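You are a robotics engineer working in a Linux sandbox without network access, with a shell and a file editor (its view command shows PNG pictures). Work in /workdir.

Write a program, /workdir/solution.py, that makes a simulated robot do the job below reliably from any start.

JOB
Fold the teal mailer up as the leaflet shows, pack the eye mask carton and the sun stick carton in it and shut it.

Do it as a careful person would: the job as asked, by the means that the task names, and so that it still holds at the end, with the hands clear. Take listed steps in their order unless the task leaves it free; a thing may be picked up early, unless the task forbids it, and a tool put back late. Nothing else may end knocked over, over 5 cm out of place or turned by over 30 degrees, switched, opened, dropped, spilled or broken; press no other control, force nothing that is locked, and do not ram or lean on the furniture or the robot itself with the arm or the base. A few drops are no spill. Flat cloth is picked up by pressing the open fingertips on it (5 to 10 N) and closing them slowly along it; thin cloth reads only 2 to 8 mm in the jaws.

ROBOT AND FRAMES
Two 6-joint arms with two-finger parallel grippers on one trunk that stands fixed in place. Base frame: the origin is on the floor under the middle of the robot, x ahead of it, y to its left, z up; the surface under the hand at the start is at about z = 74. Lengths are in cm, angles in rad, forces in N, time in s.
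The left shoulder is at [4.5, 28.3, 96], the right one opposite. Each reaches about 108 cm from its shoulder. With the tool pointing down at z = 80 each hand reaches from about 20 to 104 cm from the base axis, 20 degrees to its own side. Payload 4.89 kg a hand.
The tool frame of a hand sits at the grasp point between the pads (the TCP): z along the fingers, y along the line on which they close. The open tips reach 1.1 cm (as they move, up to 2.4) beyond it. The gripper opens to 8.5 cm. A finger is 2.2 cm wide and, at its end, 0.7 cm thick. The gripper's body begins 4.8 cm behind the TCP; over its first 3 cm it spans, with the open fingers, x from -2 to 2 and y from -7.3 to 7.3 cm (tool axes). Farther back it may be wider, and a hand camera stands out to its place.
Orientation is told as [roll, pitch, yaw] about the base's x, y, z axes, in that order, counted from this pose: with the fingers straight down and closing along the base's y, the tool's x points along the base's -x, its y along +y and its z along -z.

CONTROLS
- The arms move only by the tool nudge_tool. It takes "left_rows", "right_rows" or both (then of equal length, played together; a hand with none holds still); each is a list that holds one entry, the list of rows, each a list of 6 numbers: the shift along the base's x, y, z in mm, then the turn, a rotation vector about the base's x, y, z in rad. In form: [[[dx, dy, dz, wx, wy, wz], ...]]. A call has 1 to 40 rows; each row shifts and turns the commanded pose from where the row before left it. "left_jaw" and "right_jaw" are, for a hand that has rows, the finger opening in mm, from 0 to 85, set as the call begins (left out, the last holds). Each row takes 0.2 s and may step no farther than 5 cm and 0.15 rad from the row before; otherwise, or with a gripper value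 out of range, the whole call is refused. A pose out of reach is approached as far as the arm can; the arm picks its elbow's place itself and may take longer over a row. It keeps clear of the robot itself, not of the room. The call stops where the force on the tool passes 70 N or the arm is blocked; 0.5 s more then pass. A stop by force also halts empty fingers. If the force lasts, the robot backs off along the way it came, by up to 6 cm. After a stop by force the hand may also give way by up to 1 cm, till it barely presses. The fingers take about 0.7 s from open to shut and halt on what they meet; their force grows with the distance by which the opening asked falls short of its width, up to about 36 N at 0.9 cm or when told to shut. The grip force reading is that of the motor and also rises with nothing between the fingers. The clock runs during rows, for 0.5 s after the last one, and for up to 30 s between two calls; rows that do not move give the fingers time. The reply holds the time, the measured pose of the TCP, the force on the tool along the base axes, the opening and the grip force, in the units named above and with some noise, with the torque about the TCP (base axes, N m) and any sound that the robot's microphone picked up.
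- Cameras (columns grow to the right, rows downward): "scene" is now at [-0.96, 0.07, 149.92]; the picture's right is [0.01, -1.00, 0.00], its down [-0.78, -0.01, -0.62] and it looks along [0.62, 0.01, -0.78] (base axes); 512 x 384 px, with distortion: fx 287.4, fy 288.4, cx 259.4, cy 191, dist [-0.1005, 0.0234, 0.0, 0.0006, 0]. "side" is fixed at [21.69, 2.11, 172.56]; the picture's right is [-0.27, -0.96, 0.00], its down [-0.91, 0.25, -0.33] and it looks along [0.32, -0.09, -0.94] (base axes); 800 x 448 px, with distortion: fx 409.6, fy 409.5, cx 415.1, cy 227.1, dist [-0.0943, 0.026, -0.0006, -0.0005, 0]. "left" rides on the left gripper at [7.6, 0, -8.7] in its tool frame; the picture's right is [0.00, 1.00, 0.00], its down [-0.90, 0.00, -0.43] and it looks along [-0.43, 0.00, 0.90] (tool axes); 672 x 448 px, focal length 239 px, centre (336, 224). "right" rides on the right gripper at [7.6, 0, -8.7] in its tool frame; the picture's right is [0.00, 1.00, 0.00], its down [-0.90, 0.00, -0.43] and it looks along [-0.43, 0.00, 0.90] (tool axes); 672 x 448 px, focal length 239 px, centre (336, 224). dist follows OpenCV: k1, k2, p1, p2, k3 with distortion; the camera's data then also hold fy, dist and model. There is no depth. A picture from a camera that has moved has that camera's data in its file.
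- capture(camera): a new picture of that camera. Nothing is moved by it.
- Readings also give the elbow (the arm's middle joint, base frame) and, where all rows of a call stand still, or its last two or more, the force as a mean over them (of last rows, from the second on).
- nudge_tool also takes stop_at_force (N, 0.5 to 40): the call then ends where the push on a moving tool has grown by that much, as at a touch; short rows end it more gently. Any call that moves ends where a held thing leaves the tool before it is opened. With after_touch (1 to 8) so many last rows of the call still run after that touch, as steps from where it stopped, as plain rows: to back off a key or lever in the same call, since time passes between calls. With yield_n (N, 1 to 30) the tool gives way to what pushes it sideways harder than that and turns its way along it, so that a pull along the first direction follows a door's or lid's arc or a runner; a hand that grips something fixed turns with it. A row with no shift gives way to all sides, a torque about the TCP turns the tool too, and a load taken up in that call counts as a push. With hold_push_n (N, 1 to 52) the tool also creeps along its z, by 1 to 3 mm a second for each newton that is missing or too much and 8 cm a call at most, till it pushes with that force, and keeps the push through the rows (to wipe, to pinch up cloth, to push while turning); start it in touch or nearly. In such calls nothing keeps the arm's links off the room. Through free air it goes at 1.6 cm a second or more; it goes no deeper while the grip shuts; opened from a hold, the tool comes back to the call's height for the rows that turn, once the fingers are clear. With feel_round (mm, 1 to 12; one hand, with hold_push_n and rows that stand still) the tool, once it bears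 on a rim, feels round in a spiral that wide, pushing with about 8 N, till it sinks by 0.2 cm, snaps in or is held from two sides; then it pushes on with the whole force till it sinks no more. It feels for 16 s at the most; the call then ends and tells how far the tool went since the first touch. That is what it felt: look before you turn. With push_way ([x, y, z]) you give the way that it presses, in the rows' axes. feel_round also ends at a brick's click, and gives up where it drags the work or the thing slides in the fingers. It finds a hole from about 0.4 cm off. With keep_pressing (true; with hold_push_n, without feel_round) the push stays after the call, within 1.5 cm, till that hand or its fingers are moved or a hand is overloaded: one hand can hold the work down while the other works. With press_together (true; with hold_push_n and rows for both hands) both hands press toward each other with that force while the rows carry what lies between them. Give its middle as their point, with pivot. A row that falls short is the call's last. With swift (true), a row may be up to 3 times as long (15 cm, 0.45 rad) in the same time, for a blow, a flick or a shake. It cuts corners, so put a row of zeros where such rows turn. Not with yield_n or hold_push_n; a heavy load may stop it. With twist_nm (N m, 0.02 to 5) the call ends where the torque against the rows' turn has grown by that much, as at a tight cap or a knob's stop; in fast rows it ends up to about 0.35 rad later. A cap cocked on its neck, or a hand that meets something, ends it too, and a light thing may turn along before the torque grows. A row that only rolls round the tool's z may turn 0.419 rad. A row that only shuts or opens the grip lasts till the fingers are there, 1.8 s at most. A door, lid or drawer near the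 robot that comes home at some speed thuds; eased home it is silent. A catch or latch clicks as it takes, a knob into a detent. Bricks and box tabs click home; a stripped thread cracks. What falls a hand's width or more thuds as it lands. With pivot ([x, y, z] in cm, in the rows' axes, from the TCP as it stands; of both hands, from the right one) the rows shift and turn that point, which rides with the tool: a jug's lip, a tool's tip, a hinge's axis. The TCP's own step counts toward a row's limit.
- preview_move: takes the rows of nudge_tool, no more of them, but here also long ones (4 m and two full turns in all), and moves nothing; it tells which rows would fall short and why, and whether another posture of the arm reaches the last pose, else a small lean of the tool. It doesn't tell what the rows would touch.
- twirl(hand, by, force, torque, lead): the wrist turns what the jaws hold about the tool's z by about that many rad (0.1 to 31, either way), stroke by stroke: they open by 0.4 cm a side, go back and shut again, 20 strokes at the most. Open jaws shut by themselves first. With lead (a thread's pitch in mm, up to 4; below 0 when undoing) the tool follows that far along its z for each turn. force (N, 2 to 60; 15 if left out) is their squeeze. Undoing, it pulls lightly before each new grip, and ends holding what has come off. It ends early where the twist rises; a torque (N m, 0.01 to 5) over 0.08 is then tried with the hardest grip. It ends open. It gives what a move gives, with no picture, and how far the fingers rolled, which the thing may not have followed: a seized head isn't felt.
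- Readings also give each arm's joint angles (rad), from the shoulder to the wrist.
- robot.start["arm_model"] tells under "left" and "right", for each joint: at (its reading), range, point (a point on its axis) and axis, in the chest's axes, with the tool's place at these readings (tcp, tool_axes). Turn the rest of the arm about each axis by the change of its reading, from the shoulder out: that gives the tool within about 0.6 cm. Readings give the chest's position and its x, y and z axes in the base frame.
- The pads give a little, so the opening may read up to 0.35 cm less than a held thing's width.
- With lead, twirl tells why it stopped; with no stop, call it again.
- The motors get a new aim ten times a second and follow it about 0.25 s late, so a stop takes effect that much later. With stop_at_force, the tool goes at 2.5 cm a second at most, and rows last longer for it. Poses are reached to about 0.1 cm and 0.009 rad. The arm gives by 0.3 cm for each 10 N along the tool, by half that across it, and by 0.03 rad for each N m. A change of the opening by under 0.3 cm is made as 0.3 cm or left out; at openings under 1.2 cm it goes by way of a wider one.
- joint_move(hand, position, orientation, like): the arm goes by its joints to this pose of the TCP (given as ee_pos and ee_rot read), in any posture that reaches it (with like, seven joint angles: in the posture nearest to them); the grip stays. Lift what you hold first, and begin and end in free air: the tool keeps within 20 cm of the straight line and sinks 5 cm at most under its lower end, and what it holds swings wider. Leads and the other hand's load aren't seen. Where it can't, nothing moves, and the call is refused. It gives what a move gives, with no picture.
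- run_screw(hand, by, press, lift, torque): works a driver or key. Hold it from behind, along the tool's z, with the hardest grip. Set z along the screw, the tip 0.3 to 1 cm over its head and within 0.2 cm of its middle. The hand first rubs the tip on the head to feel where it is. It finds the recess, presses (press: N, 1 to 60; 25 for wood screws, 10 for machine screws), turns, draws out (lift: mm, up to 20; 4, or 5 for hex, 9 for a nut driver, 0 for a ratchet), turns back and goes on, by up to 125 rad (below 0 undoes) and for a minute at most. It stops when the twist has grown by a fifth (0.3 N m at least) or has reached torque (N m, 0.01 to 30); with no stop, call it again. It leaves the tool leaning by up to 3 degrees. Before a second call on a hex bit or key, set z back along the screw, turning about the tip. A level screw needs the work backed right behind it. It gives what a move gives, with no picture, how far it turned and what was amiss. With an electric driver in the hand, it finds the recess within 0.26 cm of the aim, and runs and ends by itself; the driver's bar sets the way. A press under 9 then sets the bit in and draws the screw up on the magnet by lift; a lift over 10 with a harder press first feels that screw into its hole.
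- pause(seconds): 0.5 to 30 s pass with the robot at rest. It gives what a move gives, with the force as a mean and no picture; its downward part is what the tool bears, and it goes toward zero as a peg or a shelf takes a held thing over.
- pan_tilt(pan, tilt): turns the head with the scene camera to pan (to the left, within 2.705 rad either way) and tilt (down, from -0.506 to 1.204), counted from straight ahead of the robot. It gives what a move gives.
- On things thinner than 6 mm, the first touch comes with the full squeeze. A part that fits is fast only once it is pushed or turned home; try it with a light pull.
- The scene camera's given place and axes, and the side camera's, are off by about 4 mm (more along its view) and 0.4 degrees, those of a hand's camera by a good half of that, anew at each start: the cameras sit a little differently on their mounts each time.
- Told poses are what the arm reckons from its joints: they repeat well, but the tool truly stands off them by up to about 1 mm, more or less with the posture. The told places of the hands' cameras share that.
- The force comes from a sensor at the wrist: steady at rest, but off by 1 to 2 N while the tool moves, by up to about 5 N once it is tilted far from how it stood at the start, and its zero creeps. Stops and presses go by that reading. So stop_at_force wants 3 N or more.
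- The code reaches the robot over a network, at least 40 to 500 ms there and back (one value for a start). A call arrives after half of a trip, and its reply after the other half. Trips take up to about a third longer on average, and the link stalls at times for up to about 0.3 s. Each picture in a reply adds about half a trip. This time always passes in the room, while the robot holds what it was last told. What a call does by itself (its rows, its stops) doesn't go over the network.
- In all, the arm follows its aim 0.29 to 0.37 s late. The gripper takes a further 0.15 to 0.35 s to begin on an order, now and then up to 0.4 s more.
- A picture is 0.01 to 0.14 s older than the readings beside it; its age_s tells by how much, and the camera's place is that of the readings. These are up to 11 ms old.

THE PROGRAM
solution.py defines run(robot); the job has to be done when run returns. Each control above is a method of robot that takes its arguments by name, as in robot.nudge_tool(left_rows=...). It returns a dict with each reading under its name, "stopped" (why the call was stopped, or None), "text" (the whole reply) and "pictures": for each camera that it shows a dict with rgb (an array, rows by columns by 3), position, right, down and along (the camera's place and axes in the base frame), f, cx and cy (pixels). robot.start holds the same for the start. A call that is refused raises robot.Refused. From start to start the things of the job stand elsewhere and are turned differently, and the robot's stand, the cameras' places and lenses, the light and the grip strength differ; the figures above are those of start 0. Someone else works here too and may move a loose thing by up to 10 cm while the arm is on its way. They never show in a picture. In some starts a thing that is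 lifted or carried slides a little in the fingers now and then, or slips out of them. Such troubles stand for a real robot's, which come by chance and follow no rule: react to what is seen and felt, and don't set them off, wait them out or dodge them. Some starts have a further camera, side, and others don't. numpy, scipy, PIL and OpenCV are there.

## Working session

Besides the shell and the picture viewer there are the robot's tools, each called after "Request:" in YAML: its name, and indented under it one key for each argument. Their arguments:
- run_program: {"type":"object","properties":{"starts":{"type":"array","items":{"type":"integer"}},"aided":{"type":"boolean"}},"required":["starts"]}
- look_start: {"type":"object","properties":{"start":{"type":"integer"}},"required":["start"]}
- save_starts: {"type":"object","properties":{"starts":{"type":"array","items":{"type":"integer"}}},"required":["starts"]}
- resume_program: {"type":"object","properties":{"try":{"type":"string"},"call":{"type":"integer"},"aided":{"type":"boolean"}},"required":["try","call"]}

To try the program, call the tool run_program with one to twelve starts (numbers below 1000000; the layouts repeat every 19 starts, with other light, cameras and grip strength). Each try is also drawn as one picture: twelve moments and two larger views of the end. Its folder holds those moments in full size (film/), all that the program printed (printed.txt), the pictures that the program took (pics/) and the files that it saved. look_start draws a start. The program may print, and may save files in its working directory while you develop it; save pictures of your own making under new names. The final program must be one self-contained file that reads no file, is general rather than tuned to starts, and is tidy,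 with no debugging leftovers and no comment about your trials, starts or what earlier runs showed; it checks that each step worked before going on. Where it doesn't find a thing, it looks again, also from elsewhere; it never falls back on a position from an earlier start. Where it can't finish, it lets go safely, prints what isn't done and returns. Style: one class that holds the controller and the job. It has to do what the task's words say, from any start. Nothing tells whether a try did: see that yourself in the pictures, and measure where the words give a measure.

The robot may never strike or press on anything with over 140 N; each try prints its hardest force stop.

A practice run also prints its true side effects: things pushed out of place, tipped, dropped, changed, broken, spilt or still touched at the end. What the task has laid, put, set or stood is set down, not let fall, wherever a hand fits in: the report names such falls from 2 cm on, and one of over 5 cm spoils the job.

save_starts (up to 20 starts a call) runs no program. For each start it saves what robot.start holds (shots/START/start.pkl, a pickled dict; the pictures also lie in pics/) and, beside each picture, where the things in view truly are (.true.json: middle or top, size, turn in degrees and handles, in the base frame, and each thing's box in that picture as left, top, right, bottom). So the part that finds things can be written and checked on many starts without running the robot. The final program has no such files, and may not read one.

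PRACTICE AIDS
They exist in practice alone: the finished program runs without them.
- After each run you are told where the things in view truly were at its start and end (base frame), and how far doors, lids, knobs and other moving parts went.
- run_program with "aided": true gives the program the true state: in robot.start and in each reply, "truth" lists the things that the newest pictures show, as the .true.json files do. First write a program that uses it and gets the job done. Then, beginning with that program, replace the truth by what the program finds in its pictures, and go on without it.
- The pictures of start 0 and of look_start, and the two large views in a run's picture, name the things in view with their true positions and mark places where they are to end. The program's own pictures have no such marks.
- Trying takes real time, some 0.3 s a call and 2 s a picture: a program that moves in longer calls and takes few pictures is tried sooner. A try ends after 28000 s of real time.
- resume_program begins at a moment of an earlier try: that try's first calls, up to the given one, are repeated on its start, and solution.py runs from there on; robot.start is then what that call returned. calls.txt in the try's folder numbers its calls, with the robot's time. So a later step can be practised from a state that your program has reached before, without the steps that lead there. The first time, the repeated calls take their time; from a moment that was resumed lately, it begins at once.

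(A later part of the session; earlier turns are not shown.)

Request:
run_program:
  starts: [114,115,116,117,118,119,120,121,122,123,124,125]
  aided: false

```text
start 114: the program ran to its end; ended at 567 s after 265 calls; force stops 0; side effects: none; picture: runs/050_start114/film.png
truly, at the start (base frame, cm): teal mailer middle [68.3, 2.4, 74.1], turned 125.0 degrees; eye mask carton middle [48.5, 26.8, 74.9], turned -162.0 degrees; teal mailer inside top [68.0, 2.2, 74.3], turned 125.0 degrees; sun stick carton middle [52.5, -31.4, 74.9], turned -165.0 degrees; teal mailer left lid wing middle [61.6, -15.0, 74.1], turned to 0.0 degrees (shut 90.0, open 0.0); teal mailer left back ear middle [68.5, -11.1, 74.1], turned to 0.0 degrees (shut 90.0, open 0.0); teal mailer left inner wall middle [79.2, -12.9, 74.1], turned to -0.0 degrees (shut 90.0, open 0.0); teal mailer left wall top middle [77.3, -10.3, 74.1], turned to -0.0 degrees (shut 90.0, open 0.0); teal mailer right inner wall middle [57.5, 17.7, 74.1], turned to -0.0 degrees (shut 90.0, open 0.0); teal mailer left outer wall middle [75.4, -7.7, 74.1], turned to -0.0 degrees (shut 90.0, open 0.0); teal mailer right wall top middle [59.4, 15.1, 74.1], turned to -0.0 degrees (shut 90.0, open 0.0); teal mailer right outer wall middle [61.2, 12.5, 74.1], turned to -0.0 degrees (shut 90.0, open 0.0); teal mailer lid middle [55.6, -6.6, 74.1], turned to -0.0 degrees (shut 90.0, open 0.0); teal mailer right back ear middle [55.6, 7.0, 74.1], turned to 0.0 degrees (shut 90.0, open 0.0); teal mailer back wall middle [61.9, -2.1, 74.1], turned to -0.0 degrees (shut 90.0, open 0.0); teal mailer tuck flap middle [49.7, -10.8, 74.1], turned to -0.0 degrees (shut 90.0, open 0.0)
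truly, at the end (base frame, cm): teal mailer middle [48.1, -0.2, 74.1], turned -90.0 degrees; eye mask carton middle [47.7, -0.2, 75.2], turned 89.0 degrees; teal mailer inside top [48.5, -0.2, 74.3], turned -90.0 degrees; sun stick carton middle [48.1, 0.2, 77.0], turned -90.0 degrees; teal mailer left wall top middle [48.1, 8.8, 80.0], turned to 94.8 degrees (shut 90.0, open 0.0); teal mailer right wall top middle [48.1, -9.2, 80.1], turned to 88.1 degrees (shut 90.0, open 0.0); teal mailer left lid wing middle [48.2, 7.7, 77.7], turned to 99.1 degrees (shut 90.0, open 0.0); teal mailer left outer wall middle [48.1, 9.2, 77.1], turned to 89.6 degrees (shut 90.0, open 0.0); teal mailer left back ear middle [50.8, 8.8, 76.9], turned to 89.4 degrees (shut 90.0, open 0.0); teal mailer left inner wall middle [48.1, 8.4, 77.1], turned to 84.5 degrees (shut 90.0, open 0.0); teal mailer right back ear middle [50.8, -9.2, 76.9], turned to 89.4 degrees (shut 90.0, open 0.0); teal mailer right lid wing middle [48.2, -8.1, 77.7], turned to 97.7 degrees (shut 90.0, open 0.0); teal mailer left front ear middle [45.3, 8.8, 77.0], turned to 89.4 degrees (shut 90.0, open 0.0); teal mailer right outer wall middle [48.1, -9.6, 77.1], turned to 89.5 degrees (shut 90.0, open 0.0); teal mailer right inner wall middle [48.1, -8.8, 77.2], turned to 91.2 degrees (shut 90.0, open 0.0); teal mailer lid middle [48.1, -0.2, 79.8], turned to 91.5 degrees (shut 90.0, open 0.0)
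truly, parts that move: teal mailer left lid wing turns from 90 (shut) to 0 (open) degrees: 0 at the start, 0 to 167.4 on the way, 99.1 at the end; teal mailer left back ear turns from 90 (shut) to 0 (open) degrees: 0 at the start, -6.8 to 147.1 on the way, 89.4 at the end; teal mailer left inner wall turns from 90 (shut) to 0 (open) degrees: -0 at the start, -0.2 to 108.3 on the way, 84.5 at the end; teal mailer left wall top turns from 90 (shut) to 0 (open) degrees: -0 at the start, -0.9 to 99 on the way, 94.8 at the end; teal mailer right inner wall turns from 90 (shut) to 0 (open) degrees: -0 at the start, -0 to 101.1 on the way, 91.2 at the end; teal mailer left outer wall turns from 90 (shut) to 0 (open) degrees: -0 at the start, -0.1 to 90.4 on the way, 89.6 at the end; teal mailer right wall top turns from 90 (shut) to 0 (open) degrees: -0 at the start, -0 to 98.3 on the way, 88.1 at the end; teal mailer right outer wall turns from 90 (shut) to 0 (open) degrees: -0 at the start, -0 to 90.4 on the way, 89.5 at the end
The mailer is folded, packed and shut.

start 115: the program ran to its end; ended at 506 s after 239 calls; force stops 0; side effects: none; picture: runs/050_start115/film.png
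truly, at the start (base frame, cm): teal mailer middle [71.2, 5.0, 74.1], turned -137.0 degrees; eye mask carton middle [59.2, 28.2, 74.9], turned -80.0 degrees; teal mailer inside top [71.5, 4.7, 74.3], turned -137.0 degrees; sun stick carton middle [77.7, -28.8, 74.9], turned 35.0 degrees; teal mailer left front ear middle [74.1, 18.2, 74.1], turned to -0.0 degrees (shut 90.0, open 0.0); teal mailer front wall middle [65.9, 10.7, 74.1], turned to 0.0 degrees (shut 90.0, open 0.0); pink rugby ball middle [82.5, 42.0, 79.6], turned 93.0 degrees; teal mailer left outer wall middle [80.2, 13.4, 74.1], turned to -0.0 degrees (shut 90.0, open 0.0); teal mailer left wall top middle [82.6, 15.7, 74.1], turned to -0.0 degrees (shut 90.0, open 0.0); teal mailer right front ear middle [57.9, 3.0, 74.1], turned to -0.0 degrees (shut 90.0, open 0.0); teal mailer left inner wall middle [84.9, 17.9, 74.1], turned to -0.0 degrees (shut 90.0, open 0.0); teal mailer right outer wall middle [62.3, -3.4, 74.1], turned to -0.0 degrees (shut 90.0, open 0.0); teal mailer left back ear middle [84.6, 7.0, 74.1], turned to 0.0 degrees (shut 90.0, open 0.0); teal mailer back wall middle [76.6, -0.7, 74.1], turned to -0.0 degrees (shut 90.0, open 0.0); teal mailer right wall top middle [59.9, -5.7, 74.1], turned to -0.0 degrees (shut 90.0, open 0.0); shelf support middle [75.0, -76.5, 78.3], turned -90.0 degrees
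truly, at the end (base frame, cm): teal mailer middle [58.1, -0.1, 74.1], turned -91.0 degrees; eye mask carton middle [58.0, -0.2, 75.2], turned -91.0 degrees; teal mailer inside top [58.5, -0.1, 74.3], turned -91.0 degrees; sun stick carton middle [57.9, 0.3, 77.0], turned 89.0 degrees; teal mailer left wall top middle [58.3, 8.9, 80.0], turned to 90.5 degrees (shut 90.0, open 0.0); teal mailer right wall top middle [57.8, -9.1, 80.1], turned to 87.6 degrees (shut 90.0, open 0.0); teal mailer left lid wing middle [58.4, 7.8, 77.7], turned to 97.0 degrees (shut 90.0, open 0.0); teal mailer left outer wall middle [58.3, 9.2, 77.1], turned to 89.5 degrees (shut 90.0, open 0.0); teal mailer left back ear middle [61.0, 8.8, 76.9], turned to 89.4 degrees (shut 90.0, open 0.0); teal mailer left inner wall middle [58.3, 8.5, 77.2], turned to 88.8 degrees (shut 90.0, open 0.0); teal mailer right back ear middle [60.5, -9.2, 76.9], turned to 89.4 degrees (shut 90.0, open 0.0); teal mailer left front ear middle [55.5, 9.0, 77.0], turned to 89.4 degrees (shut 90.0, open 0.0); teal mailer right lid wing middle [58.0, -8.1, 77.7], turned to 96.4 degrees (shut 90.0, open 0.0); teal mailer right outer wall middle [57.8, -9.5, 77.1], turned to 89.5 degrees (shut 90.0, open 0.0); teal mailer right inner wall middle [57.8, -8.7, 77.2], turned to 91.7 degrees (shut 90.0, open 0.0); teal mailer lid middle [58.1, -0.1, 79.8], turned to 91.5 degrees (shut 90.0, open 0.0)
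truly, parts that move: teal mailer left front ear turns from 90 (shut) to 0 (open) degrees: -0 at the start, -7.3 to 148.7 on the way, 89.4 at the end; teal mailer front wall turns from 90 (shut) to 0 (open) degrees: 0 at the start, 0 to 138.3 on the way, 89.1 at the end; teal mailer left outer wall turns from 90 (shut) to 0 (open) degrees: -0 at the start, -0 to 90.4 on the way, 89.5 at the end; teal mailer left wall top turns from 90 (shut) to 0 (open) degrees: -0 at the start, -0.8 to 99 on the way, 90.5 at the end; teal mailer right front ear turns from 90 (shut) to 0 (open) degrees: -0 at the start, -7.3 to 148.7 on the way, 89.4 at the end; teal mailer left inner wall turns from 90 (shut) to 0 (open) degrees: -0 at the start, -0.2 to 108.6 on the way, 88.8 at the end; teal mailer right outer wall turns from 90 (shut) to 0 (open) degrees: -0 at the start, -0 to 90.3 on the way, 89.5 at the end; teal mailer left back ear turns from 90 (shut) to 0 (open) degrees: 0 at the start, -7.9 to 148.3 on the way, 89.4 at the end
The mailer is folded, packed and shut.

start 116: the program ran to its end; ended at 504 s after 243 calls; force stops 0; side effects: none; picture: runs/050_start116/film.png
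truly, at the start (base frame, cm): teal mailer middle [58.1, -1.4, 74.1], turned -44.0 degrees; eye mask carton middle [54.2, 27.3, 74.9], turned 145.0 degrees; teal mailer inside top [58.4, -1.1, 74.3], turned -44.0 degrees; sun stick carton middle [62.9, -26.7, 74.9], turned -152.0 degrees; pink rugby ball middle [77.5, 37.0, 79.6], turned 93.0 degrees; teal mailer left lid wing middle [61.5, 16.9, 74.1], turned to 0.0 degrees (shut 90.0, open 0.0); teal mailer tuck flap middle [74.0, 15.0, 74.1], turned to -0.0 degrees (shut 90.0, open 0.0); teal mailer left back ear middle [55.5, 11.8, 74.1], turned to 0.0 degrees (shut 90.0, open 0.0); teal mailer lid middle [68.9, 9.8, 74.1], turned to -0.0 degrees (shut 90.0, open 0.0); teal mailer right front ear middle [60.8, -14.7, 74.1], turned to -0.0 degrees (shut 90.0, open 0.0); teal mailer front wall middle [52.7, -7.0, 74.1], turned to 0.0 degrees (shut 90.0, open 0.0); teal mailer back wall middle [63.6, 4.2, 74.1], turned to -0.0 degrees (shut 90.0, open 0.0); teal mailer right outer wall middle [67.0, -10.0, 74.1], turned to -0.0 degrees (shut 90.0, open 0.0); teal mailer left wall top middle [46.9, 9.4, 74.1], turned to -0.0 degrees (shut 90.0, open 0.0); teal mailer left inner wall middle [44.6, 11.6, 74.1], turned to -0.0 degrees (shut 90.0, open 0.0); teal mailer right wall top middle [69.3, -12.2, 74.1], turned to -0.0 degrees (shut 90.0, open 0.0)
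truly, at the end (base frame, cm): teal mailer middle [52.2, -0.3, 74.1], turned -93.0 degrees; eye mask carton middle [51.7, -0.5, 75.2], turned 88.0 degrees; teal mailer inside top [52.6, -0.3, 74.3], turned -93.0 degrees; sun stick carton middle [52.1, -0.3, 77.0], turned -92.0 degrees; teal mailer left wall top middle [52.6, 8.7, 80.0], turned to 94.8 degrees (shut 90.0, open 0.0); teal mailer right wall top middle [51.8, -9.3, 80.1], turned to 87.9 degrees (shut 90.0, open 0.0); teal mailer left lid wing middle [52.7, 7.7, 77.7], turned to 96.5 degrees (shut 90.0, open 0.0); teal mailer left outer wall middle [52.6, 9.1, 77.1], turned to 89.6 degrees (shut 90.0, open 0.0); teal mailer left back ear middle [55.3, 8.6, 76.9], turned to 89.4 degrees (shut 90.0, open 0.0); teal mailer left inner wall middle [52.6, 8.3, 77.1], turned to 84.4 degrees (shut 90.0, open 0.0); teal mailer right back ear middle [54.5, -9.4, 76.9], turned to 89.4 degrees (shut 90.0, open 0.0); teal mailer left front ear middle [49.8, 8.8, 77.0], turned to 89.4 degrees (shut 90.0, open 0.0); teal mailer right lid wing middle [52.0, -8.2, 77.7], turned to 98.2 degrees (shut 90.0, open 0.0); teal mailer right outer wall middle [51.8, -9.6, 77.1], turned to 89.5 degrees (shut 90.0, open 0.0); teal mailer right inner wall middle [51.8, -8.9, 77.2], turned to 91.3 degrees (shut 90.0, open 0.0); teal mailer lid middle [52.2, -0.3, 79.8], turned to 91.5 degrees (shut 90.0, open 0.0)
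truly, parts that move: teal mailer left lid wing turns from 90 (shut) to 0 (open) degrees: 0 at the start, 0 to 163.3 on the way, 96.5 at the end; teal mailer tuck flap turns from 90 (shut) to 0 (open) degrees: -0 at the start, -0 to 104.7 on the way, 88 at the end; teal mailer left back ear turns from 90 (shut) to 0 (open) degrees: 0 at the start, -8.2 to 148 on the way, 89.4 at the end; teal mailer lid turns from 90 (shut) to 0 (open) degrees: -0 at the start, -35.3 to 91.5 on the way, 91.5 at the end; teal mailer right front ear turns from 90 (shut) to 0 (open) degrees: -0 at the start, -7.2 to 149.4 on the way, 89.4 at the end; teal mailer front wall turns from 90 (shut) to 0 (open) degrees: 0 at the start, 0 to 138.3 on the way, 89.1 at the end; teal mailer back wall turns from 90 (shut) to 0 (open) degrees: -0 at the start, -0.3 to 140.1 on the way, 91.3 at the end; teal mailer right outer wall turns from 90 (shut) to 0 (open) degrees: -0 at the start, -0 to 90.3 on the way, 89.5 at the end
The mailer is folded, packed and shut.

start 117: the program ran to its end; ended at 534 s after 241 calls; force stops 0; side effects: none; picture: runs/050_start117/film.png
truly, at the start (base frame, cm): teal mailer middle [53.3, -21.0, 74.1], turned -67.0 degrees; eye mask carton middle [51.3, 33.3, 74.9], turned -8.0 degrees; teal mailer inside top [53.7, -20.8, 74.3], turned -67.0 degrees; sun stick carton middle [45.8, -44.2, 74.9], turned 111.0 degrees; teal mailer right inner wall middle [60.6, -38.3, 74.1], turned to -0.0 degrees (shut 90.0, open 0.0); teal mailer right wall top middle [59.3, -35.3, 74.1], turned to -0.0 degrees (shut 90.0, open 0.0); teal mailer right front ear middle [50.5, -34.2, 74.1], turned to -0.0 degrees (shut 90.0, open 0.0); teal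 mailer right outer wall middle [58.1, -32.3, 74.1], turned to -0.0 degrees (shut 90.0, open 0.0); teal mailer left back ear middle [56.1, -7.7, 74.1], turned to 0.0 degrees (shut 90.0, open 0.0); teal mailer left lid wing middle [63.6, -5.4, 74.1], turned to 0.0 degrees (shut 90.0, open 0.0); teal mailer left inner wall middle [46.0, -3.7, 74.1], turned to -0.0 degrees (shut 90.0, open 0.0); teal mailer left wall top middle [47.3, -6.6, 74.1], turned to -0.0 degrees (shut 90.0, open 0.0); teal mailer left outer wall middle [48.5, -9.6, 74.1], turned to -0.0 degrees (shut 90.0, open 0.0); teal mailer right back ear middle [64.7, -28.2, 74.1], turned to 0.0 degrees (shut 90.0, open 0.0); teal mailer back wall middle [60.6, -17.9, 74.1], turned to -0.0 degrees (shut 90.0, open 0.0); teal mailer lid middle [67.6, -14.9, 74.1], turned to -0.0 degrees (shut 90.0, open 0.0)
truly, at the end (base frame, cm): teal mailer middle [47.9, -0.2, 74.1], turned -91.0 degrees; eye mask carton middle [47.5, -0.5, 75.2], turned -91.0 degrees; teal mailer inside top [48.3, -0.2, 74.3], turned -91.0 degrees; sun stick carton middle [48.0, -0.6, 77.0], turned 90.0 degrees; teal mailer left wall top middle [48.0, 8.9, 80.0], turned to 90.8 degrees (shut 90.0, open 0.0); teal mailer right wall top middle [47.8, -9.2, 80.1], turned to 87.6 degrees (shut 90.0, open 0.0); teal mailer left lid wing middle [48.2, 7.8, 77.7], turned to 97.1 degrees (shut 90.0, open 0.0); teal mailer left outer wall middle [48.0, 9.2, 77.1], turned to 89.5 degrees (shut 90.0, open 0.0); teal mailer left back ear middle [50.7, 8.8, 76.9], turned to 89.4 degrees (shut 90.0, open 0.0); teal mailer left inner wall middle [48.0, 8.5, 77.2], turned to 88.5 degrees (shut 90.0, open 0.0); teal mailer right back ear middle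 [50.5, -9.2, 76.9], turned to 89.4 degrees (shut 90.0, open 0.0); teal mailer right lid wing middle [48.0, -8.1, 77.7], turned to 96.5 degrees (shut 90.0, open 0.0); teal mailer left front ear middle [45.2, 8.9, 77.0], turned to 89.4 degrees (shut 90.0, open 0.0); teal mailer right outer wall middle [47.8, -9.5, 77.1], turned to 89.5 degrees (shut 90.0, open 0.0); teal mailer right inner wall middle [47.8, -8.8, 77.2], turned to 91.7 degrees (shut 90.0, open 0.0); teal mailer lid middle [48.0, -0.2, 79.8], turned to 91.5 degrees (shut 90.0, open 0.0)
truly, parts that move: teal mailer right inner wall turns from 90 (shut) to 0 (open) degrees: -0 at the start, -0 to 108.7 on the way, 91.7 at the end; teal mailer right wall top turns from 90 (shut) to 0 (open) degrees: -0 at the start, -0 to 97.9 on the way, 87.6 at the end; teal mailer right front ear turns from 90 (shut) to 0 (open) degrees: -0 at the start, -8.1 to 146.9 on the way, 89.4 at the end; teal mailer right outer wall turns from 90 (shut) to 0 (open) degrees: -0 at the start, -0 to 90.4 on the way, 89.5 at the end; teal mailer left back ear turns from 90 (shut) to 0 (open) degrees: 0 at the start, -7.3 to 145 on the way, 89.4 at the end; teal mailer left lid wing turns from 90 (shut) to 0 (open) degrees: 0 at the start, 0 to 164.2 on the way, 97.1 at the end; teal mailer left inner wall turns from 90 (shut) to 0 (open) degrees: -0 at the start, -0.2 to 107.5 on the way, 88.5 at the end; teal mailer left wall top turns from 90 (shut) to 0 (open) degrees: -0 at the start, -0.9 to 98.9 on the way, 90.8 at the end
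The mailer is folded, packed and shut.

start 118: the program ran to its end; ended at 523 s after 240 calls; force stops 0; side effects: none; picture: runs/050_start118/film.png
truly, at the start (base frame, cm): teal mailer middle [65.5, 7.4, 74.1], turned -172.0 degrees; eye mask carton middle [60.9, 43.0, 74.9], turned 121.0 degrees; teal mailer inside top [65.5, 7.0, 74.3], turned -172.0 degrees; sun stick carton middle [60.9, -28.6, 74.9], turned 55.0 degrees; teal mailer right front ear middle [53.4, 13.5, 74.1], turned to -0.0 degrees (shut 90.0, open 0.0); teal mailer front wall middle [64.4, 15.1, 74.1], turned to 0.0 degrees (shut 90.0, open 0.0); teal mailer right outer wall middle [53.3, 5.7, 74.1], turned to -0.0 degrees (shut 90.0, open 0.0); teal mailer right wall top middle [50.0, 5.2, 74.1], turned to -0.0 degrees (shut 90.0, open 0.0); teal mailer right inner wall middle [46.8, 4.8, 74.1], turned to -0.0 degrees (shut 90.0, open 0.0); teal mailer right lid wing middle [57.3, -9.4, 74.1], turned to 0.0 degrees (shut 90.0, open 0.0); teal mailer right back ear middle [55.5, -1.8, 74.1], turned to 0.0 degrees (shut 90.0, open 0.0); teal mailer tuck flap middle [68.6, -15.3, 74.1], turned to -0.0 degrees (shut 90.0, open 0.0); teal mailer left front ear middle [75.4, 16.5, 74.1], turned to -0.0 degrees (shut 90.0, open 0.0); teal mailer lid middle [67.6, -8.0, 74.1], turned to -0.0 degrees (shut 90.0, open 0.0); teal mailer back wall middle [66.5, -0.4, 74.1], turned to -0.0 degrees (shut 90.0, open 0.0); teal mailer left outer wall middle [77.6, 9.1, 74.1], turned to -0.0 degrees (shut 90.0, open 0.0)
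truly, at the end (base frame, cm): teal mailer middle [57.9, 0.0, 74.1], turned -91.0 degrees; eye mask carton middle [57.6, 0.5, 75.2], turned 89.0 degrees; teal mailer inside top [58.3, 0.0, 74.3], turned -91.0 degrees; sun stick carton middle [58.0, -0.4, 77.0], turned 88.0 degrees; teal mailer left wall top middle [58.0, 9.0, 80.1], turned to 87.8 degrees (shut 90.0, open 0.0); teal mailer right wall top middle [57.7, -9.0, 80.1], turned to 84.6 degrees (shut 90.0, open 0.0); teal mailer left lid wing middle [58.2, 8.0, 77.7], turned to 96.5 degrees (shut 90.0, open 0.0); teal mailer left outer wall middle [58.1, 9.4, 77.1], turned to 89.5 degrees (shut 90.0, open 0.0); teal mailer left back ear middle [60.8, 9.0, 76.9], turned to 89.4 degrees (shut 90.0, open 0.0); teal mailer left inner wall middle [58.0, 8.7, 77.2], turned to 91.5 degrees (shut 90.0, open 0.0); teal mailer right back ear middle [60.4, -9.0, 76.9], turned to 89.4 degrees (shut 90.0, open 0.0); teal mailer right lid wing middle [57.8, -7.9, 77.7], turned to 96.5 degrees (shut 90.0, open 0.0); teal mailer left front ear middle [55.2, 9.1, 77.0], turned to 89.4 degrees (shut 90.0, open 0.0); teal mailer right outer wall middle [57.7, -9.3, 77.1], turned to 89.5 degrees (shut 90.0, open 0.0); teal mailer right inner wall middle [57.7, -8.6, 77.2], turned to 94.7 degrees (shut 90.0, open 0.0); teal mailer lid middle [57.9, 0.0, 79.8], turned to 91.5 degrees (shut 90.0, open 0.0)
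truly, parts that move: teal mailer right front ear turns from 90 (shut) to 0 (open) degrees: -0 at the start, -8 to 147.9 on the way, 89.4 at the end; teal mailer front wall turns from 90 (shut) to 0 (open) degrees: 0 at the start, 0 to 138.7 on the way, 89.1 at the end; teal mailer right outer wall turns from 90 (shut) to 0 (open) degrees: -0 at the start, -0 to 90.3 on the way, 89.5 at the end; teal mailer right wall top turns from 90 (shut) to 0 (open) degrees: -0 at the start, -0 to 93.1 on the way, 84.6 at the end; teal mailer right inner wall turns from 90 (shut) to 0 (open) degrees: -0 at the start, -0 to 107.8 on the way, 94.7 at the end; teal mailer right lid wing turns from 90 (shut) to 0 (open) degrees: 0 at the start, 0 to 164.1 on the way, 96.5 at the end; teal mailer right back ear turns from 90 (shut) to 0 (open) degrees: 0 at the start, -6.7 to 151.1 on the way, 89.4 at the end; teal mailer tuck flap turns from 90 (shut) to 0 (open) degrees: -0 at the start, -0 to 102.3 on the way, 88.1 at the end
The mailer is folded, packed and shut.

start 119: the program ran to its end; ended at 537 s after 250 calls; force stops 0; side effects: none; picture: runs/050_start119/film.png
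truly, at the start (base frame, cm): teal mailer middle [75.2, 5.3, 74.1], turned -147.0 degrees; eye mask carton middle [64.4, 45.2, 74.9], turned 180.0 degrees; teal mailer inside top [75.5, 4.9, 74.3], turned -147.0 degrees; sun stick carton middle [63.7, -21.8, 74.9], turned 166.0 degrees; teal mailer right lid wing middle [75.2, -13.4, 74.1], turned to 0.0 degrees (shut 90.0, open 0.0); teal mailer right back ear middle [70.2, -7.3, 74.1], turned to 0.0 degrees (shut 90.0, open 0.0); teal mailer right inner wall middle [59.6, -5.1, 74.1], turned to -0.0 degrees (shut 90.0, open 0.0); teal mailer right wall top middle [62.2, -3.3, 74.1], turned to -0.0 degrees (shut 90.0, open 0.0); teal mailer right outer wall middle [65.0, -1.5, 74.1], turned to -0.0 degrees (shut 90.0, open 0.0); teal mailer lid middle [83.8, -7.7, 74.1], turned to -0.0 degrees (shut 90.0, open 0.0); teal mailer back wall middle [79.6, -1.3, 74.1], turned to -0.0 degrees (shut 90.0, open 0.0); teal mailer tuck flap middle [87.8, -13.8, 74.1], turned to -0.0 degrees (shut 90.0, open 0.0); teal mailer front wall middle [70.9, 11.8, 74.1], turned to 0.0 degrees (shut 90.0, open 0.0); teal mailer right front ear middle [61.7, 5.6, 74.1], turned to -0.0 degrees (shut 90.0, open 0.0); teal mailer left front ear middle [80.3, 17.8, 74.1], turned to -0.0 degrees (shut 90.0, open 0.0); pink rugby ball middle [87.5, 42.0, 79.6], turned 93.0 degrees
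truly, at the end (base frame, cm): teal mailer middle [61.5, 0.1, 74.1], turned -96.0 degrees; eye mask carton middle [61.1, 0.7, 75.2], turned 86.0 degrees; teal mailer inside top [61.9, 0.1, 74.3], turned -96.0 degrees; sun stick carton middle [61.5, 0.5, 77.0], turned -95.0 degrees; teal mailer left wall top middle [62.4, 9.1, 80.1], turned to 86.3 degrees (shut 90.0, open 0.0); teal mailer right wall top middle [60.7, -8.9, 80.1], turned to 87.9 degrees (shut 90.0, open 0.0); teal mailer left lid wing middle [62.4, 8.0, 77.7], turned to 96.5 degrees (shut 90.0, open 0.0); teal mailer left outer wall middle [62.4, 9.4, 77.1], turned to 89.5 degrees (shut 90.0, open 0.0); teal mailer left inner wall middle [62.4, 8.7, 77.2], turned to 93.0 degrees (shut 90.0, open 0.0); teal mailer left back ear middle [65.1, 8.8, 76.9], turned to 89.4 degrees (shut 90.0, open 0.0); teal mailer right back ear middle [63.4, -9.1, 76.9], turned to 89.4 degrees (shut 90.0, open 0.0); teal mailer left front ear middle [59.6, 9.4, 77.0], turned to 89.4 degrees (shut 90.0, open 0.0); teal mailer right lid wing middle [60.9, -7.8, 77.7], turned to 96.5 degrees (shut 90.0, open 0.0); teal mailer right outer wall middle [60.6, -9.2, 77.1], turned to 89.5 degrees (shut 90.0, open 0.0); teal mailer right inner wall middle [60.7, -8.5, 77.2], turned to 91.4 degrees (shut 90.0, open 0.0); teal mailer lid middle [61.6, 0.1, 79.8], turned to 91.5 degrees (shut 90.0, open 0.0)
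truly, parts that move: teal mailer right lid wing turns from 90 (shut) to 0 (open) degrees: 0 at the start, 0 to 163.1 on the way, 96.5 at the end; teal mailer right back ear turns from 90 (shut) to 0 (open) degrees: 0 at the start, -6 to 148.4 on the way, 89.4 at the end; teal mailer right inner wall turns from 90 (shut) to 0 (open) degrees: -0 at the start, -0 to 108.6 on the way, 91.4 at the end; teal mailer right wall top turns from 90 (shut) to 0 (open) degrees: -0 at the start, -0 to 98.5 on the way, 87.9 at the end; teal mailer right outer wall turns from 90 (shut) to 0 (open) degrees: -0 at the start, -0 to 90.4 on the way, 89.5 at the end; teal mailer lid turns from 90 (shut) to 0 (open) degrees: -0 at the start, -35.7 to 91.5 on the way, 91.5 at the end; teal mailer back wall turns from 90 (shut) to 0 (open) degrees: -0 at the start, -0 to 138.7 on the way, 91.3 at the end; teal mailer tuck flap turns from 90 (shut) to 0 (open) degrees: -0 at the start, -0 to 103.3 on the way, 88.1 at the end
The mailer is folded, packed and shut.

start 120: the program ran to its end; ended at 586 s after 253 calls; force stops 0; side effects: none; picture: runs/050_start120/film.png
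truly, at the start (base frame, cm): teal mailer middle [63.1, -7.5, 74.1], turned -54.0 degrees; eye mask carton middle [64.4, 24.6, 74.9], turned -125.0 degrees; teal mailer inside top [63.4, -7.2, 74.3], turned -54.0 degrees; sun stick carton middle [61.1, -32.4, 74.9], turned -82.0 degrees; teal mailer right front ear middle [63.3, -21.0, 74.1], turned to -0.0 degrees (shut 90.0, open 0.0); teal mailer front wall middle [56.7, -12.0, 74.1], turned to 0.0 degrees (shut 90.0, open 0.0); teal mailer left inner wall middle [52.1, 7.8, 74.1], turned to -0.0 degrees (shut 90.0, open 0.0); teal mailer left back ear middle [62.8, 6.1, 74.1], turned to 0.0 degrees (shut 90.0, open 0.0); teal mailer left wall top middle [54.0, 5.2, 74.1], turned to -0.0 degrees (shut 90.0, open 0.0); teal mailer left lid wing middle [69.6, 10.0, 74.1], turned to 0.0 degrees (shut 90.0, open 0.0); teal mailer right outer wall middle [70.3, -17.4, 74.1], turned to -0.0 degrees (shut 90.0, open 0.0); teal mailer left outer wall middle [55.9, 2.5, 74.1], turned to -0.0 degrees (shut 90.0, open 0.0); teal mailer right wall top middle [72.2, -20.1, 74.1], turned to -0.0 degrees (shut 90.0, open 0.0); teal mailer right inner wall middle [74.1, -22.7, 74.1], turned to -0.0 degrees (shut 90.0, open 0.0); teal mailer left front ear middle [50.3, -3.0, 74.1], turned to -0.0 degrees (shut 90.0, open 0.0); teal mailer back wall middle [69.5, -2.9, 74.1], turned to -0.0 degrees (shut 90.0, open 0.0)
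truly, at the end (base frame, cm): teal mailer middle [58.3, -0.1, 74.1], turned -91.0 degrees; eye mask carton middle [58.4, 0.3, 75.2], turned -90.0 degrees; teal mailer inside top [58.7, -0.1, 74.3], turned -91.0 degrees; sun stick carton middle [58.4, -0.1, 77.0], turned -91.0 degrees; teal mailer left wall top middle [58.6, 8.9, 80.0], turned to 94.8 degrees (shut 90.0, open 0.0); teal mailer right wall top middle [58.1, -9.1, 80.1], turned to 87.7 degrees (shut 90.0, open 0.0); teal mailer left lid wing middle [58.7, 7.8, 77.7], turned to 96.8 degrees (shut 90.0, open 0.0); teal mailer left outer wall middle [58.6, 9.2, 77.1], turned to 89.6 degrees (shut 90.0, open 0.0); teal mailer left back ear middle [61.3, 8.8, 76.9], turned to 89.4 degrees (shut 90.0, open 0.0); teal mailer left inner wall middle [58.6, 8.5, 77.1], turned to 84.4 degrees (shut 90.0, open 0.0); teal mailer right back ear middle [60.8, -9.2, 76.9], turned to 89.4 degrees (shut 90.0, open 0.0); teal mailer left front ear middle [55.8, 9.0, 77.0], turned to 89.4 degrees (shut 90.0, open 0.0); teal mailer right lid wing middle [58.3, -8.0, 77.7], turned to 99.1 degrees (shut 90.0, open 0.0); teal mailer right outer wall middle [58.1, -9.5, 77.1], turned to 89.5 degrees (shut 90.0, open 0.0); teal mailer right inner wall middle [58.1, -8.7, 77.2], turned to 91.6 degrees (shut 90.0, open 0.0); teal mailer lid middle [58.4, -0.1, 79.8], turned to 91.5 degrees (shut 90.0, open 0.0)
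truly, parts that move: teal mailer right front ear turns from 90 (shut) to 0 (open) degrees: -0 at the start, -8.8 to 148.2 on the way, 89.4 at the end; teal mailer front wall turns from 90 (shut) to 0 (open) degrees: 0 at the start, 0 to 139 on the way, 89.1 at the end; teal mailer left inner wall turns from 90 (shut) to 0 (open) degrees: -0 at the start, -0.3 to 108.7 on the way, 84.4 at the end; teal mailer left back ear turns from 90 (shut) to 0 (open) degrees: 0 at the start, -8.1 to 148 on the way, 89.4 at the end; teal mailer left wall top turns from 90 (shut) to 0 (open) degrees: -0 at the start, -0.9 to 99 on the way, 94.8 at the end; teal mailer left lid wing turns from 90 (shut) to 0 (open) degrees: 0 at the start, 0 to 163.4 on the way, 96.8 at the end; teal mailer right outer wall turns from 90 (shut) to 0 (open) degrees: -0 at the start, -0 to 90.3 on the way, 89.5 at the end; teal mailer left outer wall turns from 90 (shut) to 0 (open) degrees: -0 at the start, -0 to 90.2 on the way, 89.6 at the end
The mailer is folded, packed and shut.

start 121: the program ran to its end; ended at 530 s after 238 calls; force stops 0; side effects: none; picture: runs/050_start121/film.png
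truly, at the start (base frame, cm): teal mailer middle [69.6, -5.8, 74.1], turned -110.0 degrees; eye mask carton middle [68.9, 29.2, 74.9], turned 60.0 degrees; teal mailer inside top [70.0, -5.9, 74.3], turned -110.0 degrees; sun stick carton middle [57.0, -31.0, 74.9], turned -38.0 degrees; teal mailer right inner wall middle [63.2, -23.4, 74.1], turned to -0.0 degrees (shut 90.0, open 0.0); teal mailer right front ear middle [58.6, -13.6, 74.1], turned to -0.0 degrees (shut 90.0, open 0.0); teal mailer right wall top middle [64.3, -20.4, 74.1], turned to -0.0 degrees (shut 90.0, open 0.0); teal mailer right outer wall middle [65.5, -17.3, 74.1], turned to -0.0 degrees (shut 90.0, open 0.0); teal mailer right back ear middle [73.1, -18.8, 74.1], turned to 0.0 degrees (shut 90.0, open 0.0); teal mailer front wall middle [62.3, -3.1, 74.1], turned to 0.0 degrees (shut 90.0, open 0.0); teal mailer left front ear middle [66.2, 7.3, 74.1], turned to -0.0 degrees (shut 90.0, open 0.0); teal mailer right lid wing middle [80.7, -20.8, 74.1], turned to 0.0 degrees (shut 90.0, open 0.0); teal mailer back wall middle [77.0, -8.4, 74.1], turned to -0.0 degrees (shut 90.0, open 0.0); teal mailer left wall top middle [74.9, 8.9, 74.1], turned to -0.0 degrees (shut 90.0, open 0.0); teal mailer left outer wall middle [73.8, 5.8, 74.1], turned to -0.0 degrees (shut 90.0, open 0.0); teal mailer left inner wall middle [76.0, 11.9, 74.1], turned to -0.0 degrees (shut 90.0, open 0.0)
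truly, at the end (base frame, cm): teal mailer middle [58.1, -0.1, 74.1], turned -92.0 degrees; eye mask carton middle [57.9, 0.0, 75.2], turned 88.0 degrees; teal mailer inside top [58.5, -0.2, 74.3], turned -92.0 degrees; sun stick carton middle [58.1, -0.2, 77.0], turned 89.0 degrees; teal mailer left wall top middle [58.4, 8.9, 80.1], turned to 88.9 degrees (shut 90.0, open 0.0); teal mailer right wall top middle [57.8, -9.2, 80.1], turned to 86.4 degrees (shut 90.0, open 0.0); teal mailer left lid wing middle [58.5, 7.8, 77.7], turned to 96.9 degrees (shut 90.0, open 0.0); teal mailer left outer wall middle [58.4, 9.2, 77.1], turned to 89.5 degrees (shut 90.0, open 0.0); teal mailer left back ear middle [61.1, 8.8, 76.9], turned to 89.4 degrees (shut 90.0, open 0.0); teal mailer left inner wall middle [58.4, 8.5, 77.2], turned to 90.4 degrees (shut 90.0, open 0.0); teal mailer right back ear middle [60.5, -9.2, 76.9], turned to 89.4 degrees (shut 90.0, open 0.0); teal mailer left front ear middle [55.6, 8.9, 77.0], turned to 89.4 degrees (shut 90.0, open 0.0); teal mailer right lid wing middle [58.0, -8.1, 77.7], turned to 96.6 degrees (shut 90.0, open 0.0); teal mailer right outer wall middle [57.8, -9.5, 77.1], turned to 89.5 degrees (shut 90.0, open 0.0); teal mailer right inner wall middle [57.8, -8.8, 77.2], turned to 92.9 degrees (shut 90.0, open 0.0); teal mailer lid middle [58.1, -0.1, 79.8], turned to 91.5 degrees (shut 90.0, open 0.0)
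truly, parts that move: teal mailer right inner wall turns from 90 (shut) to 0 (open) degrees: -0 at the start, -0 to 107.4 on the way, 92.9 at the end; teal mailer right front ear turns from 90 (shut) to 0 (open) degrees: -0 at the start, -9.8 to 148 on the way, 89.4 at the end; teal mailer right wall top turns from 90 (shut) to 0 (open) degrees: -0 at the start, -0 to 93.5 on the way, 86.4 at the end; teal mailer right outer wall turns from 90 (shut) to 0 (open) degrees: -0 at the start, -0 to 90.3 on the way, 89.5 at the end; teal mailer right back ear turns from 90 (shut) to 0 (open) degrees: 0 at the start, -6.7 to 146.6 on the way, 89.4 at the end; teal mailer front wall turns from 90 (shut) to 0 (open) degrees: 0 at the start, 0 to 139.6 on the way, 89.1 at the end; teal mailer left front ear turns from 90 (shut) to 0 (open) degrees: -0 at the start, -9.8 to 150 on the way, 89.4 at the end; teal mailer right lid wing turns from 90 (shut) to 0 (open) degrees: 0 at the start, 0 to 163.1 on the way, 96.6 at the end
The mailer is folded, packed and shut.

start 122: the program ran to its end; ended at 556 s after 275 calls; force stops 0; side effects: none; picture: runs/050_start122/film.png
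truly, at the start (base frame, cm): teal mailer middle [63.5, -6.2, 74.1], turned 164.0 degrees; eye mask carton middle [52.2, 21.9, 74.9], turned -156.0 degrees; teal mailer inside top [63.4, -6.6, 74.3], turned 164.0 degrees; sun stick carton middle [75.3, -36.8, 74.9], turned -71.0 degrees; teal mailer right front ear middle [55.0, 4.3, 74.1], turned to -0.0 degrees (shut 90.0, open 0.0); teal mailer tuck flap middle [57.1, -28.2, 74.1], turned to -0.0 degrees (shut 90.0, open 0.0); teal mailer left lid wing middle [69.1, -24.0, 74.1], turned to 0.0 degrees (shut 90.0, open 0.0); teal mailer right outer wall middle [51.7, -2.8, 74.1], turned to -0.0 degrees (shut 90.0, open 0.0); teal mailer right wall top middle [48.5, -1.9, 74.1], turned to -0.0 degrees (shut 90.0, open 0.0); teal mailer front wall middle [65.7, 1.3, 74.1], turned to 0.0 degrees (shut 90.0, open 0.0); teal mailer right inner wall middle [45.5, -1.0, 74.1], turned to -0.0 degrees (shut 90.0, open 0.0); teal mailer lid middle [59.2, -21.2, 74.1], turned to -0.0 degrees (shut 90.0, open 0.0); teal mailer left back ear middle [72.0, -16.7, 74.1], turned to 0.0 degrees (shut 90.0, open 0.0); teal mailer back wall middle [61.3, -13.8, 74.1], turned to -0.0 degrees (shut 90.0, open 0.0); teal mailer right back ear middle [50.7, -10.5, 74.1], turned to 0.0 degrees (shut 90.0, open 0.0); teal mailer right lid wing middle [49.2, -18.3, 74.1], turned to 0.0 degrees (shut 90.0, open 0.0)
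truly, at the end (base frame, cm): teal mailer middle [53.1, -0.2, 74.1], turned -91.0 degrees; eye mask carton middle [52.9, -0.3, 75.2], turned 89.0 degrees; teal mailer inside top [53.5, -0.2, 74.3], turned -91.0 degrees; sun stick carton middle [53.1, 0.0, 77.0], turned -91.0 degrees; teal mailer left wall top middle [53.2, 8.8, 80.0], turned to 92.1 degrees (shut 90.0, open 0.0); teal mailer right wall top middle [52.9, -9.3, 80.1], turned to 85.5 degrees (shut 90.0, open 0.0); teal mailer left lid wing middle [53.3, 7.7, 77.7], turned to 97.4 degrees (shut 90.0, open 0.0); teal mailer left outer wall middle [53.2, 9.1, 77.1], turned to 89.5 degrees (shut 90.0, open 0.0); teal mailer left back ear middle [55.9, 8.7, 76.9], turned to 89.4 degrees (shut 90.0, open 0.0); teal mailer left inner wall middle [53.2, 8.4, 77.2], turned to 87.2 degrees (shut 90.0, open 0.0); teal mailer right back ear middle [55.6, -9.3, 76.9], turned to 89.4 degrees (shut 90.0, open 0.0); teal mailer right lid wing middle [53.1, -8.2, 77.7], turned to 95.7 degrees (shut 90.0, open 0.0); teal mailer left front ear middle [50.4, 8.8, 77.0], turned to 89.4 degrees (shut 90.0, open 0.0); teal mailer right outer wall middle [52.9, -9.6, 77.1], turned to 89.5 degrees (shut 90.0, open 0.0); teal mailer right inner wall middle [52.9, -8.9, 77.2], turned to 93.8 degrees (shut 90.0, open 0.0); teal mailer lid middle [53.1, -0.2, 79.8], turned to 91.5 degrees (shut 90.0, open 0.0)
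truly, parts that move: teal mailer right front ear turns from 90 (shut) to 0 (open) degrees: -0 at the start, -8.7 to 146.4 on the way, 89.4 at the end; teal mailer tuck flap turns from 90 (shut) to 0 (open) degrees: -0 at the start, -0 to 103.8 on the way, 88.1 at the end; teal mailer left lid wing turns from 90 (shut) to 0 (open) degrees: 0 at the start, 0 to 164.8 on the way, 97.4 at the end; teal mailer right outer wall turns from 90 (shut) to 0 (open) degrees: -0 at the start, -0 to 90.3 on the way, 89.5 at the end; teal mailer right wall top turns from 90 (shut) to 0 (open) degrees: -0 at the start, -0 to 97.1 on the way, 85.5 at the end; teal mailer front wall turns from 90 (shut) to 0 (open) degrees: 0 at the start, 0 to 139 on the way, 89.1 at the end; teal mailer right inner wall turns from 90 (shut) to 0 (open) degrees: -0 at the start, -0 to 108.2 on the way, 93.8 at the end; teal mailer lid turns from 90 (shut) to 0 (open) degrees: -0 at the start, -35.1 to 91.5 on the way, 91.5 at the end
The mailer is folded, packed and shut.

start 123: the program ran to its end; ended at 539 s after 239 calls; force stops 0; side effects: none; picture: runs/050_start123/film.png
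truly, at the start (base frame, cm): teal mailer middle [72.7, -9.8, 74.1], turned -108.0 degrees; eye mask carton middle [73.1, 42.1, 74.9], turned 43.0 degrees; teal mailer inside top [73.0, -9.9, 74.3], turned -108.0 degrees; sun stick carton middle [81.5, -34.3, 74.9], turned 25.0 degrees; teal mailer right inner wall middle [66.9, -27.7, 74.1], turned to -0.0 degrees (shut 90.0, open 0.0); teal mailer right wall top middle [67.9, -24.7, 74.1], turned to -0.0 degrees (shut 90.0, open 0.0); teal mailer right front ear middle [61.9, -18.0, 74.1], turned to -0.0 degrees (shut 90.0, open 0.0); teal mailer right outer wall middle [68.9, -21.5, 74.1], turned to -0.0 degrees (shut 90.0, open 0.0); teal mailer right back ear middle [76.6, -22.8, 74.1], turned to 0.0 degrees (shut 90.0, open 0.0); teal mailer left front ear middle [68.7, 3.1, 74.1], turned to -0.0 degrees (shut 90.0, open 0.0); teal mailer front wall middle [65.2, -7.4, 74.1], turned to 0.0 degrees (shut 90.0, open 0.0); teal mailer right lid wing middle [84.3, -24.4, 74.1], turned to 0.0 degrees (shut 90.0, open 0.0); teal mailer left inner wall middle [78.4, 8.1, 74.1], turned to -0.0 degrees (shut 90.0, open 0.0); teal mailer left wall top middle [77.4, 5.0, 74.1], turned to -0.0 degrees (shut 90.0, open 0.0); teal mailer back wall middle [80.2, -12.2, 74.1], turned to -0.0 degrees (shut 90.0, open 0.0); teal mailer left outer wall middle [76.4, 1.9, 74.1], turned to -0.0 degrees (shut 90.0, open 0.0)
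truly, at the end (base frame, cm): teal mailer middle [65.3, -0.1, 74.1], turned -92.0 degrees; eye mask carton middle [64.9, -0.7, 75.2], turned 88.0 degrees; teal mailer inside top [65.7, -0.1, 74.3], turned -92.0 degrees; sun stick carton middle [65.2, 0.0, 77.0], turned 88.0 degrees; teal mailer left wall top middle [65.6, 8.9, 80.1], turned to 88.1 degrees (shut 90.0, open 0.0); teal mailer right wall top middle [65.0, -9.1, 80.1], turned to 84.5 degrees (shut 90.0, open 0.0); teal mailer left lid wing middle [65.7, 7.8, 77.7], turned to 96.4 degrees (shut 90.0, open 0.0); teal mailer left outer wall middle [65.6, 9.2, 77.1], turned to 89.5 degrees (shut 90.0, open 0.0); teal mailer left back ear middle [68.3, 8.8, 76.9], turned to 89.4 degrees (shut 90.0, open 0.0); teal mailer left inner wall middle [65.5, 8.5, 77.2], turned to 91.2 degrees (shut 90.0, open 0.0); teal mailer right back ear middle [67.7, -9.2, 76.9], turned to 89.4 degrees (shut 90.0, open 0.0); teal mailer right lid wing middle [65.2, -8.1, 77.7], turned to 96.5 degrees (shut 90.0, open 0.0); teal mailer left front ear middle [62.7, 9.0, 77.0], turned to 89.4 degrees (shut 90.0, open 0.0); teal mailer right outer wall middle [65.0, -9.5, 77.1], turned to 89.5 degrees (shut 90.0, open 0.0); teal mailer right inner wall middle [65.0, -8.7, 77.2], turned to 94.8 degrees (shut 90.0, open 0.0); teal mailer lid middle [65.3, -0.1, 79.8], turned to 91.5 degrees (shut 90.0, open 0.0)
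truly, parts that move: teal mailer right inner wall turns from 90 (shut) to 0 (open) degrees: -0 at the start, -0 to 108.6 on the way, 94.8 at the end; teal mailer right wall top turns from 90 (shut) to 0 (open) degrees: -0 at the start, -0 to 98.5 on the way, 84.5 at the end; teal mailer right front ear turns from 90 (shut) to 0 (open) degrees: -0 at the start, -7 to 148.6 on the way, 89.4 at the end; teal mailer right outer wall turns from 90 (shut) to 0 (open) degrees: -0 at the start, -0 to 90.3 on the way, 89.5 at the end; teal mailer right back ear turns from 90 (shut) to 0 (open) degrees: 0 at the start, -8 to 148.1 on the way, 89.4 at the end; teal mailer left front ear turns from 90 (shut) to 0 (open) degrees: -0 at the start, -7 to 149 on the way, 89.4 at the end; teal mailer front wall turns from 90 (shut) to 0 (open) degrees: 0 at the start, 0 to 138.2 on the way, 89.1 at the end; teal mailer right lid wing turns from 90 (shut) to 0 (open) degrees: 0 at the start, 0 to 164.1 on the way, 96.5 at the end
The mailer is folded, packed and shut.

start 124: the program ran to its end; ended at 565 s after 251 calls; force stops 0; side effects: none; picture: runs/050_start124/film.png
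truly, at the start (base frame, cm): teal mailer middle [61.4, 7.7, 74.1], turned -122.0 degrees; eye mask carton middle [55.8, 42.4, 74.9], turned -90.0 degrees; teal mailer inside top [61.7, 7.5, 74.3], turned -122.0 degrees; sun stick carton middle [61.1, -20.5, 74.9], turned 124.0 degrees; pink rugby ball middle [77.5, 42.0, 79.6], turned 93.0 degrees; teal mailer right inner wall middle [51.3, -8.1, 74.1], turned to -0.0 degrees (shut 90.0, open 0.0); teal mailer right wall top middle [53.0, -5.4, 74.1], turned to -0.0 degrees (shut 90.0, open 0.0); teal mailer right outer wall middle [54.8, -2.6, 74.1], turned to -0.0 degrees (shut 90.0, open 0.0); teal mailer right back ear middle [61.9, -5.8, 74.1], turned to 0.0 degrees (shut 90.0, open 0.0); teal mailer right lid wing middle [69.0, -9.3, 74.1], turned to 0.0 degrees (shut 90.0, open 0.0); teal mailer right front ear middle [48.9, 2.5, 74.1], turned to -0.0 degrees (shut 90.0, open 0.0); teal mailer left inner wall middle [71.5, 23.6, 74.1], turned to -0.0 degrees (shut 90.0, open 0.0); teal mailer left front ear middle [60.9, 21.3, 74.1], turned to -0.0 degrees (shut 90.0, open 0.0); teal mailer left wall top middle [69.8, 20.9, 74.1], turned to -0.0 degrees (shut 90.0, open 0.0); teal mailer back wall middle [68.0, 3.5, 74.1], turned to -0.0 degrees (shut 90.0, open 0.0); teal mailer left outer wall middle [68.0, 18.1, 74.1], turned to -0.0 degrees (shut 90.0, open 0.0)
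truly, at the end (base frame, cm): teal mailer middle [52.8, -0.2, 74.1], turned -92.0 degrees; eye mask carton middle [52.4, -0.4, 75.2], turned -92.0 degrees; teal mailer inside top [53.2, -0.2, 74.3], turned -92.0 degrees; sun stick carton middle [52.7, 0.1, 77.0], turned 89.0 degrees; teal mailer left wall top middle [53.1, 8.8, 80.0], turned to 94.9 degrees (shut 90.0, open 0.0); teal mailer right wall top middle [52.5, -9.2, 80.1], turned to 88.3 degrees (shut 90.0, open 0.0); teal mailer left lid wing middle [53.2, 7.7, 77.7], turned to 97.3 degrees (shut 90.0, open 0.0); teal mailer left outer wall middle [53.1, 9.2, 77.1], turned to 89.6 degrees (shut 90.0, open 0.0); teal mailer left back ear middle [55.8, 8.7, 76.9], turned to 89.4 degrees (shut 90.0, open 0.0); teal mailer left inner wall middle [53.1, 8.4, 77.1], turned to 84.4 degrees (shut 90.0, open 0.0); teal mailer right back ear middle [55.2, -9.3, 76.9], turned to 89.4 degrees (shut 90.0, open 0.0); teal mailer right lid wing middle [52.7, -8.2, 77.7], turned to 96.2 degrees (shut 90.0, open 0.0); teal mailer left front ear middle [50.3, 8.9, 77.0], turned to 89.4 degrees (shut 90.0, open 0.0); teal mailer right outer wall middle [52.5, -9.5, 77.1], turned to 89.5 degrees (shut 90.0, open 0.0); teal mailer right inner wall middle [52.5, -8.8, 77.2], turned to 91.0 degrees (shut 90.0, open 0.0); teal mailer lid middle [52.8, -0.2, 79.8], turned to 91.5 degrees (shut 90.0, open 0.0)
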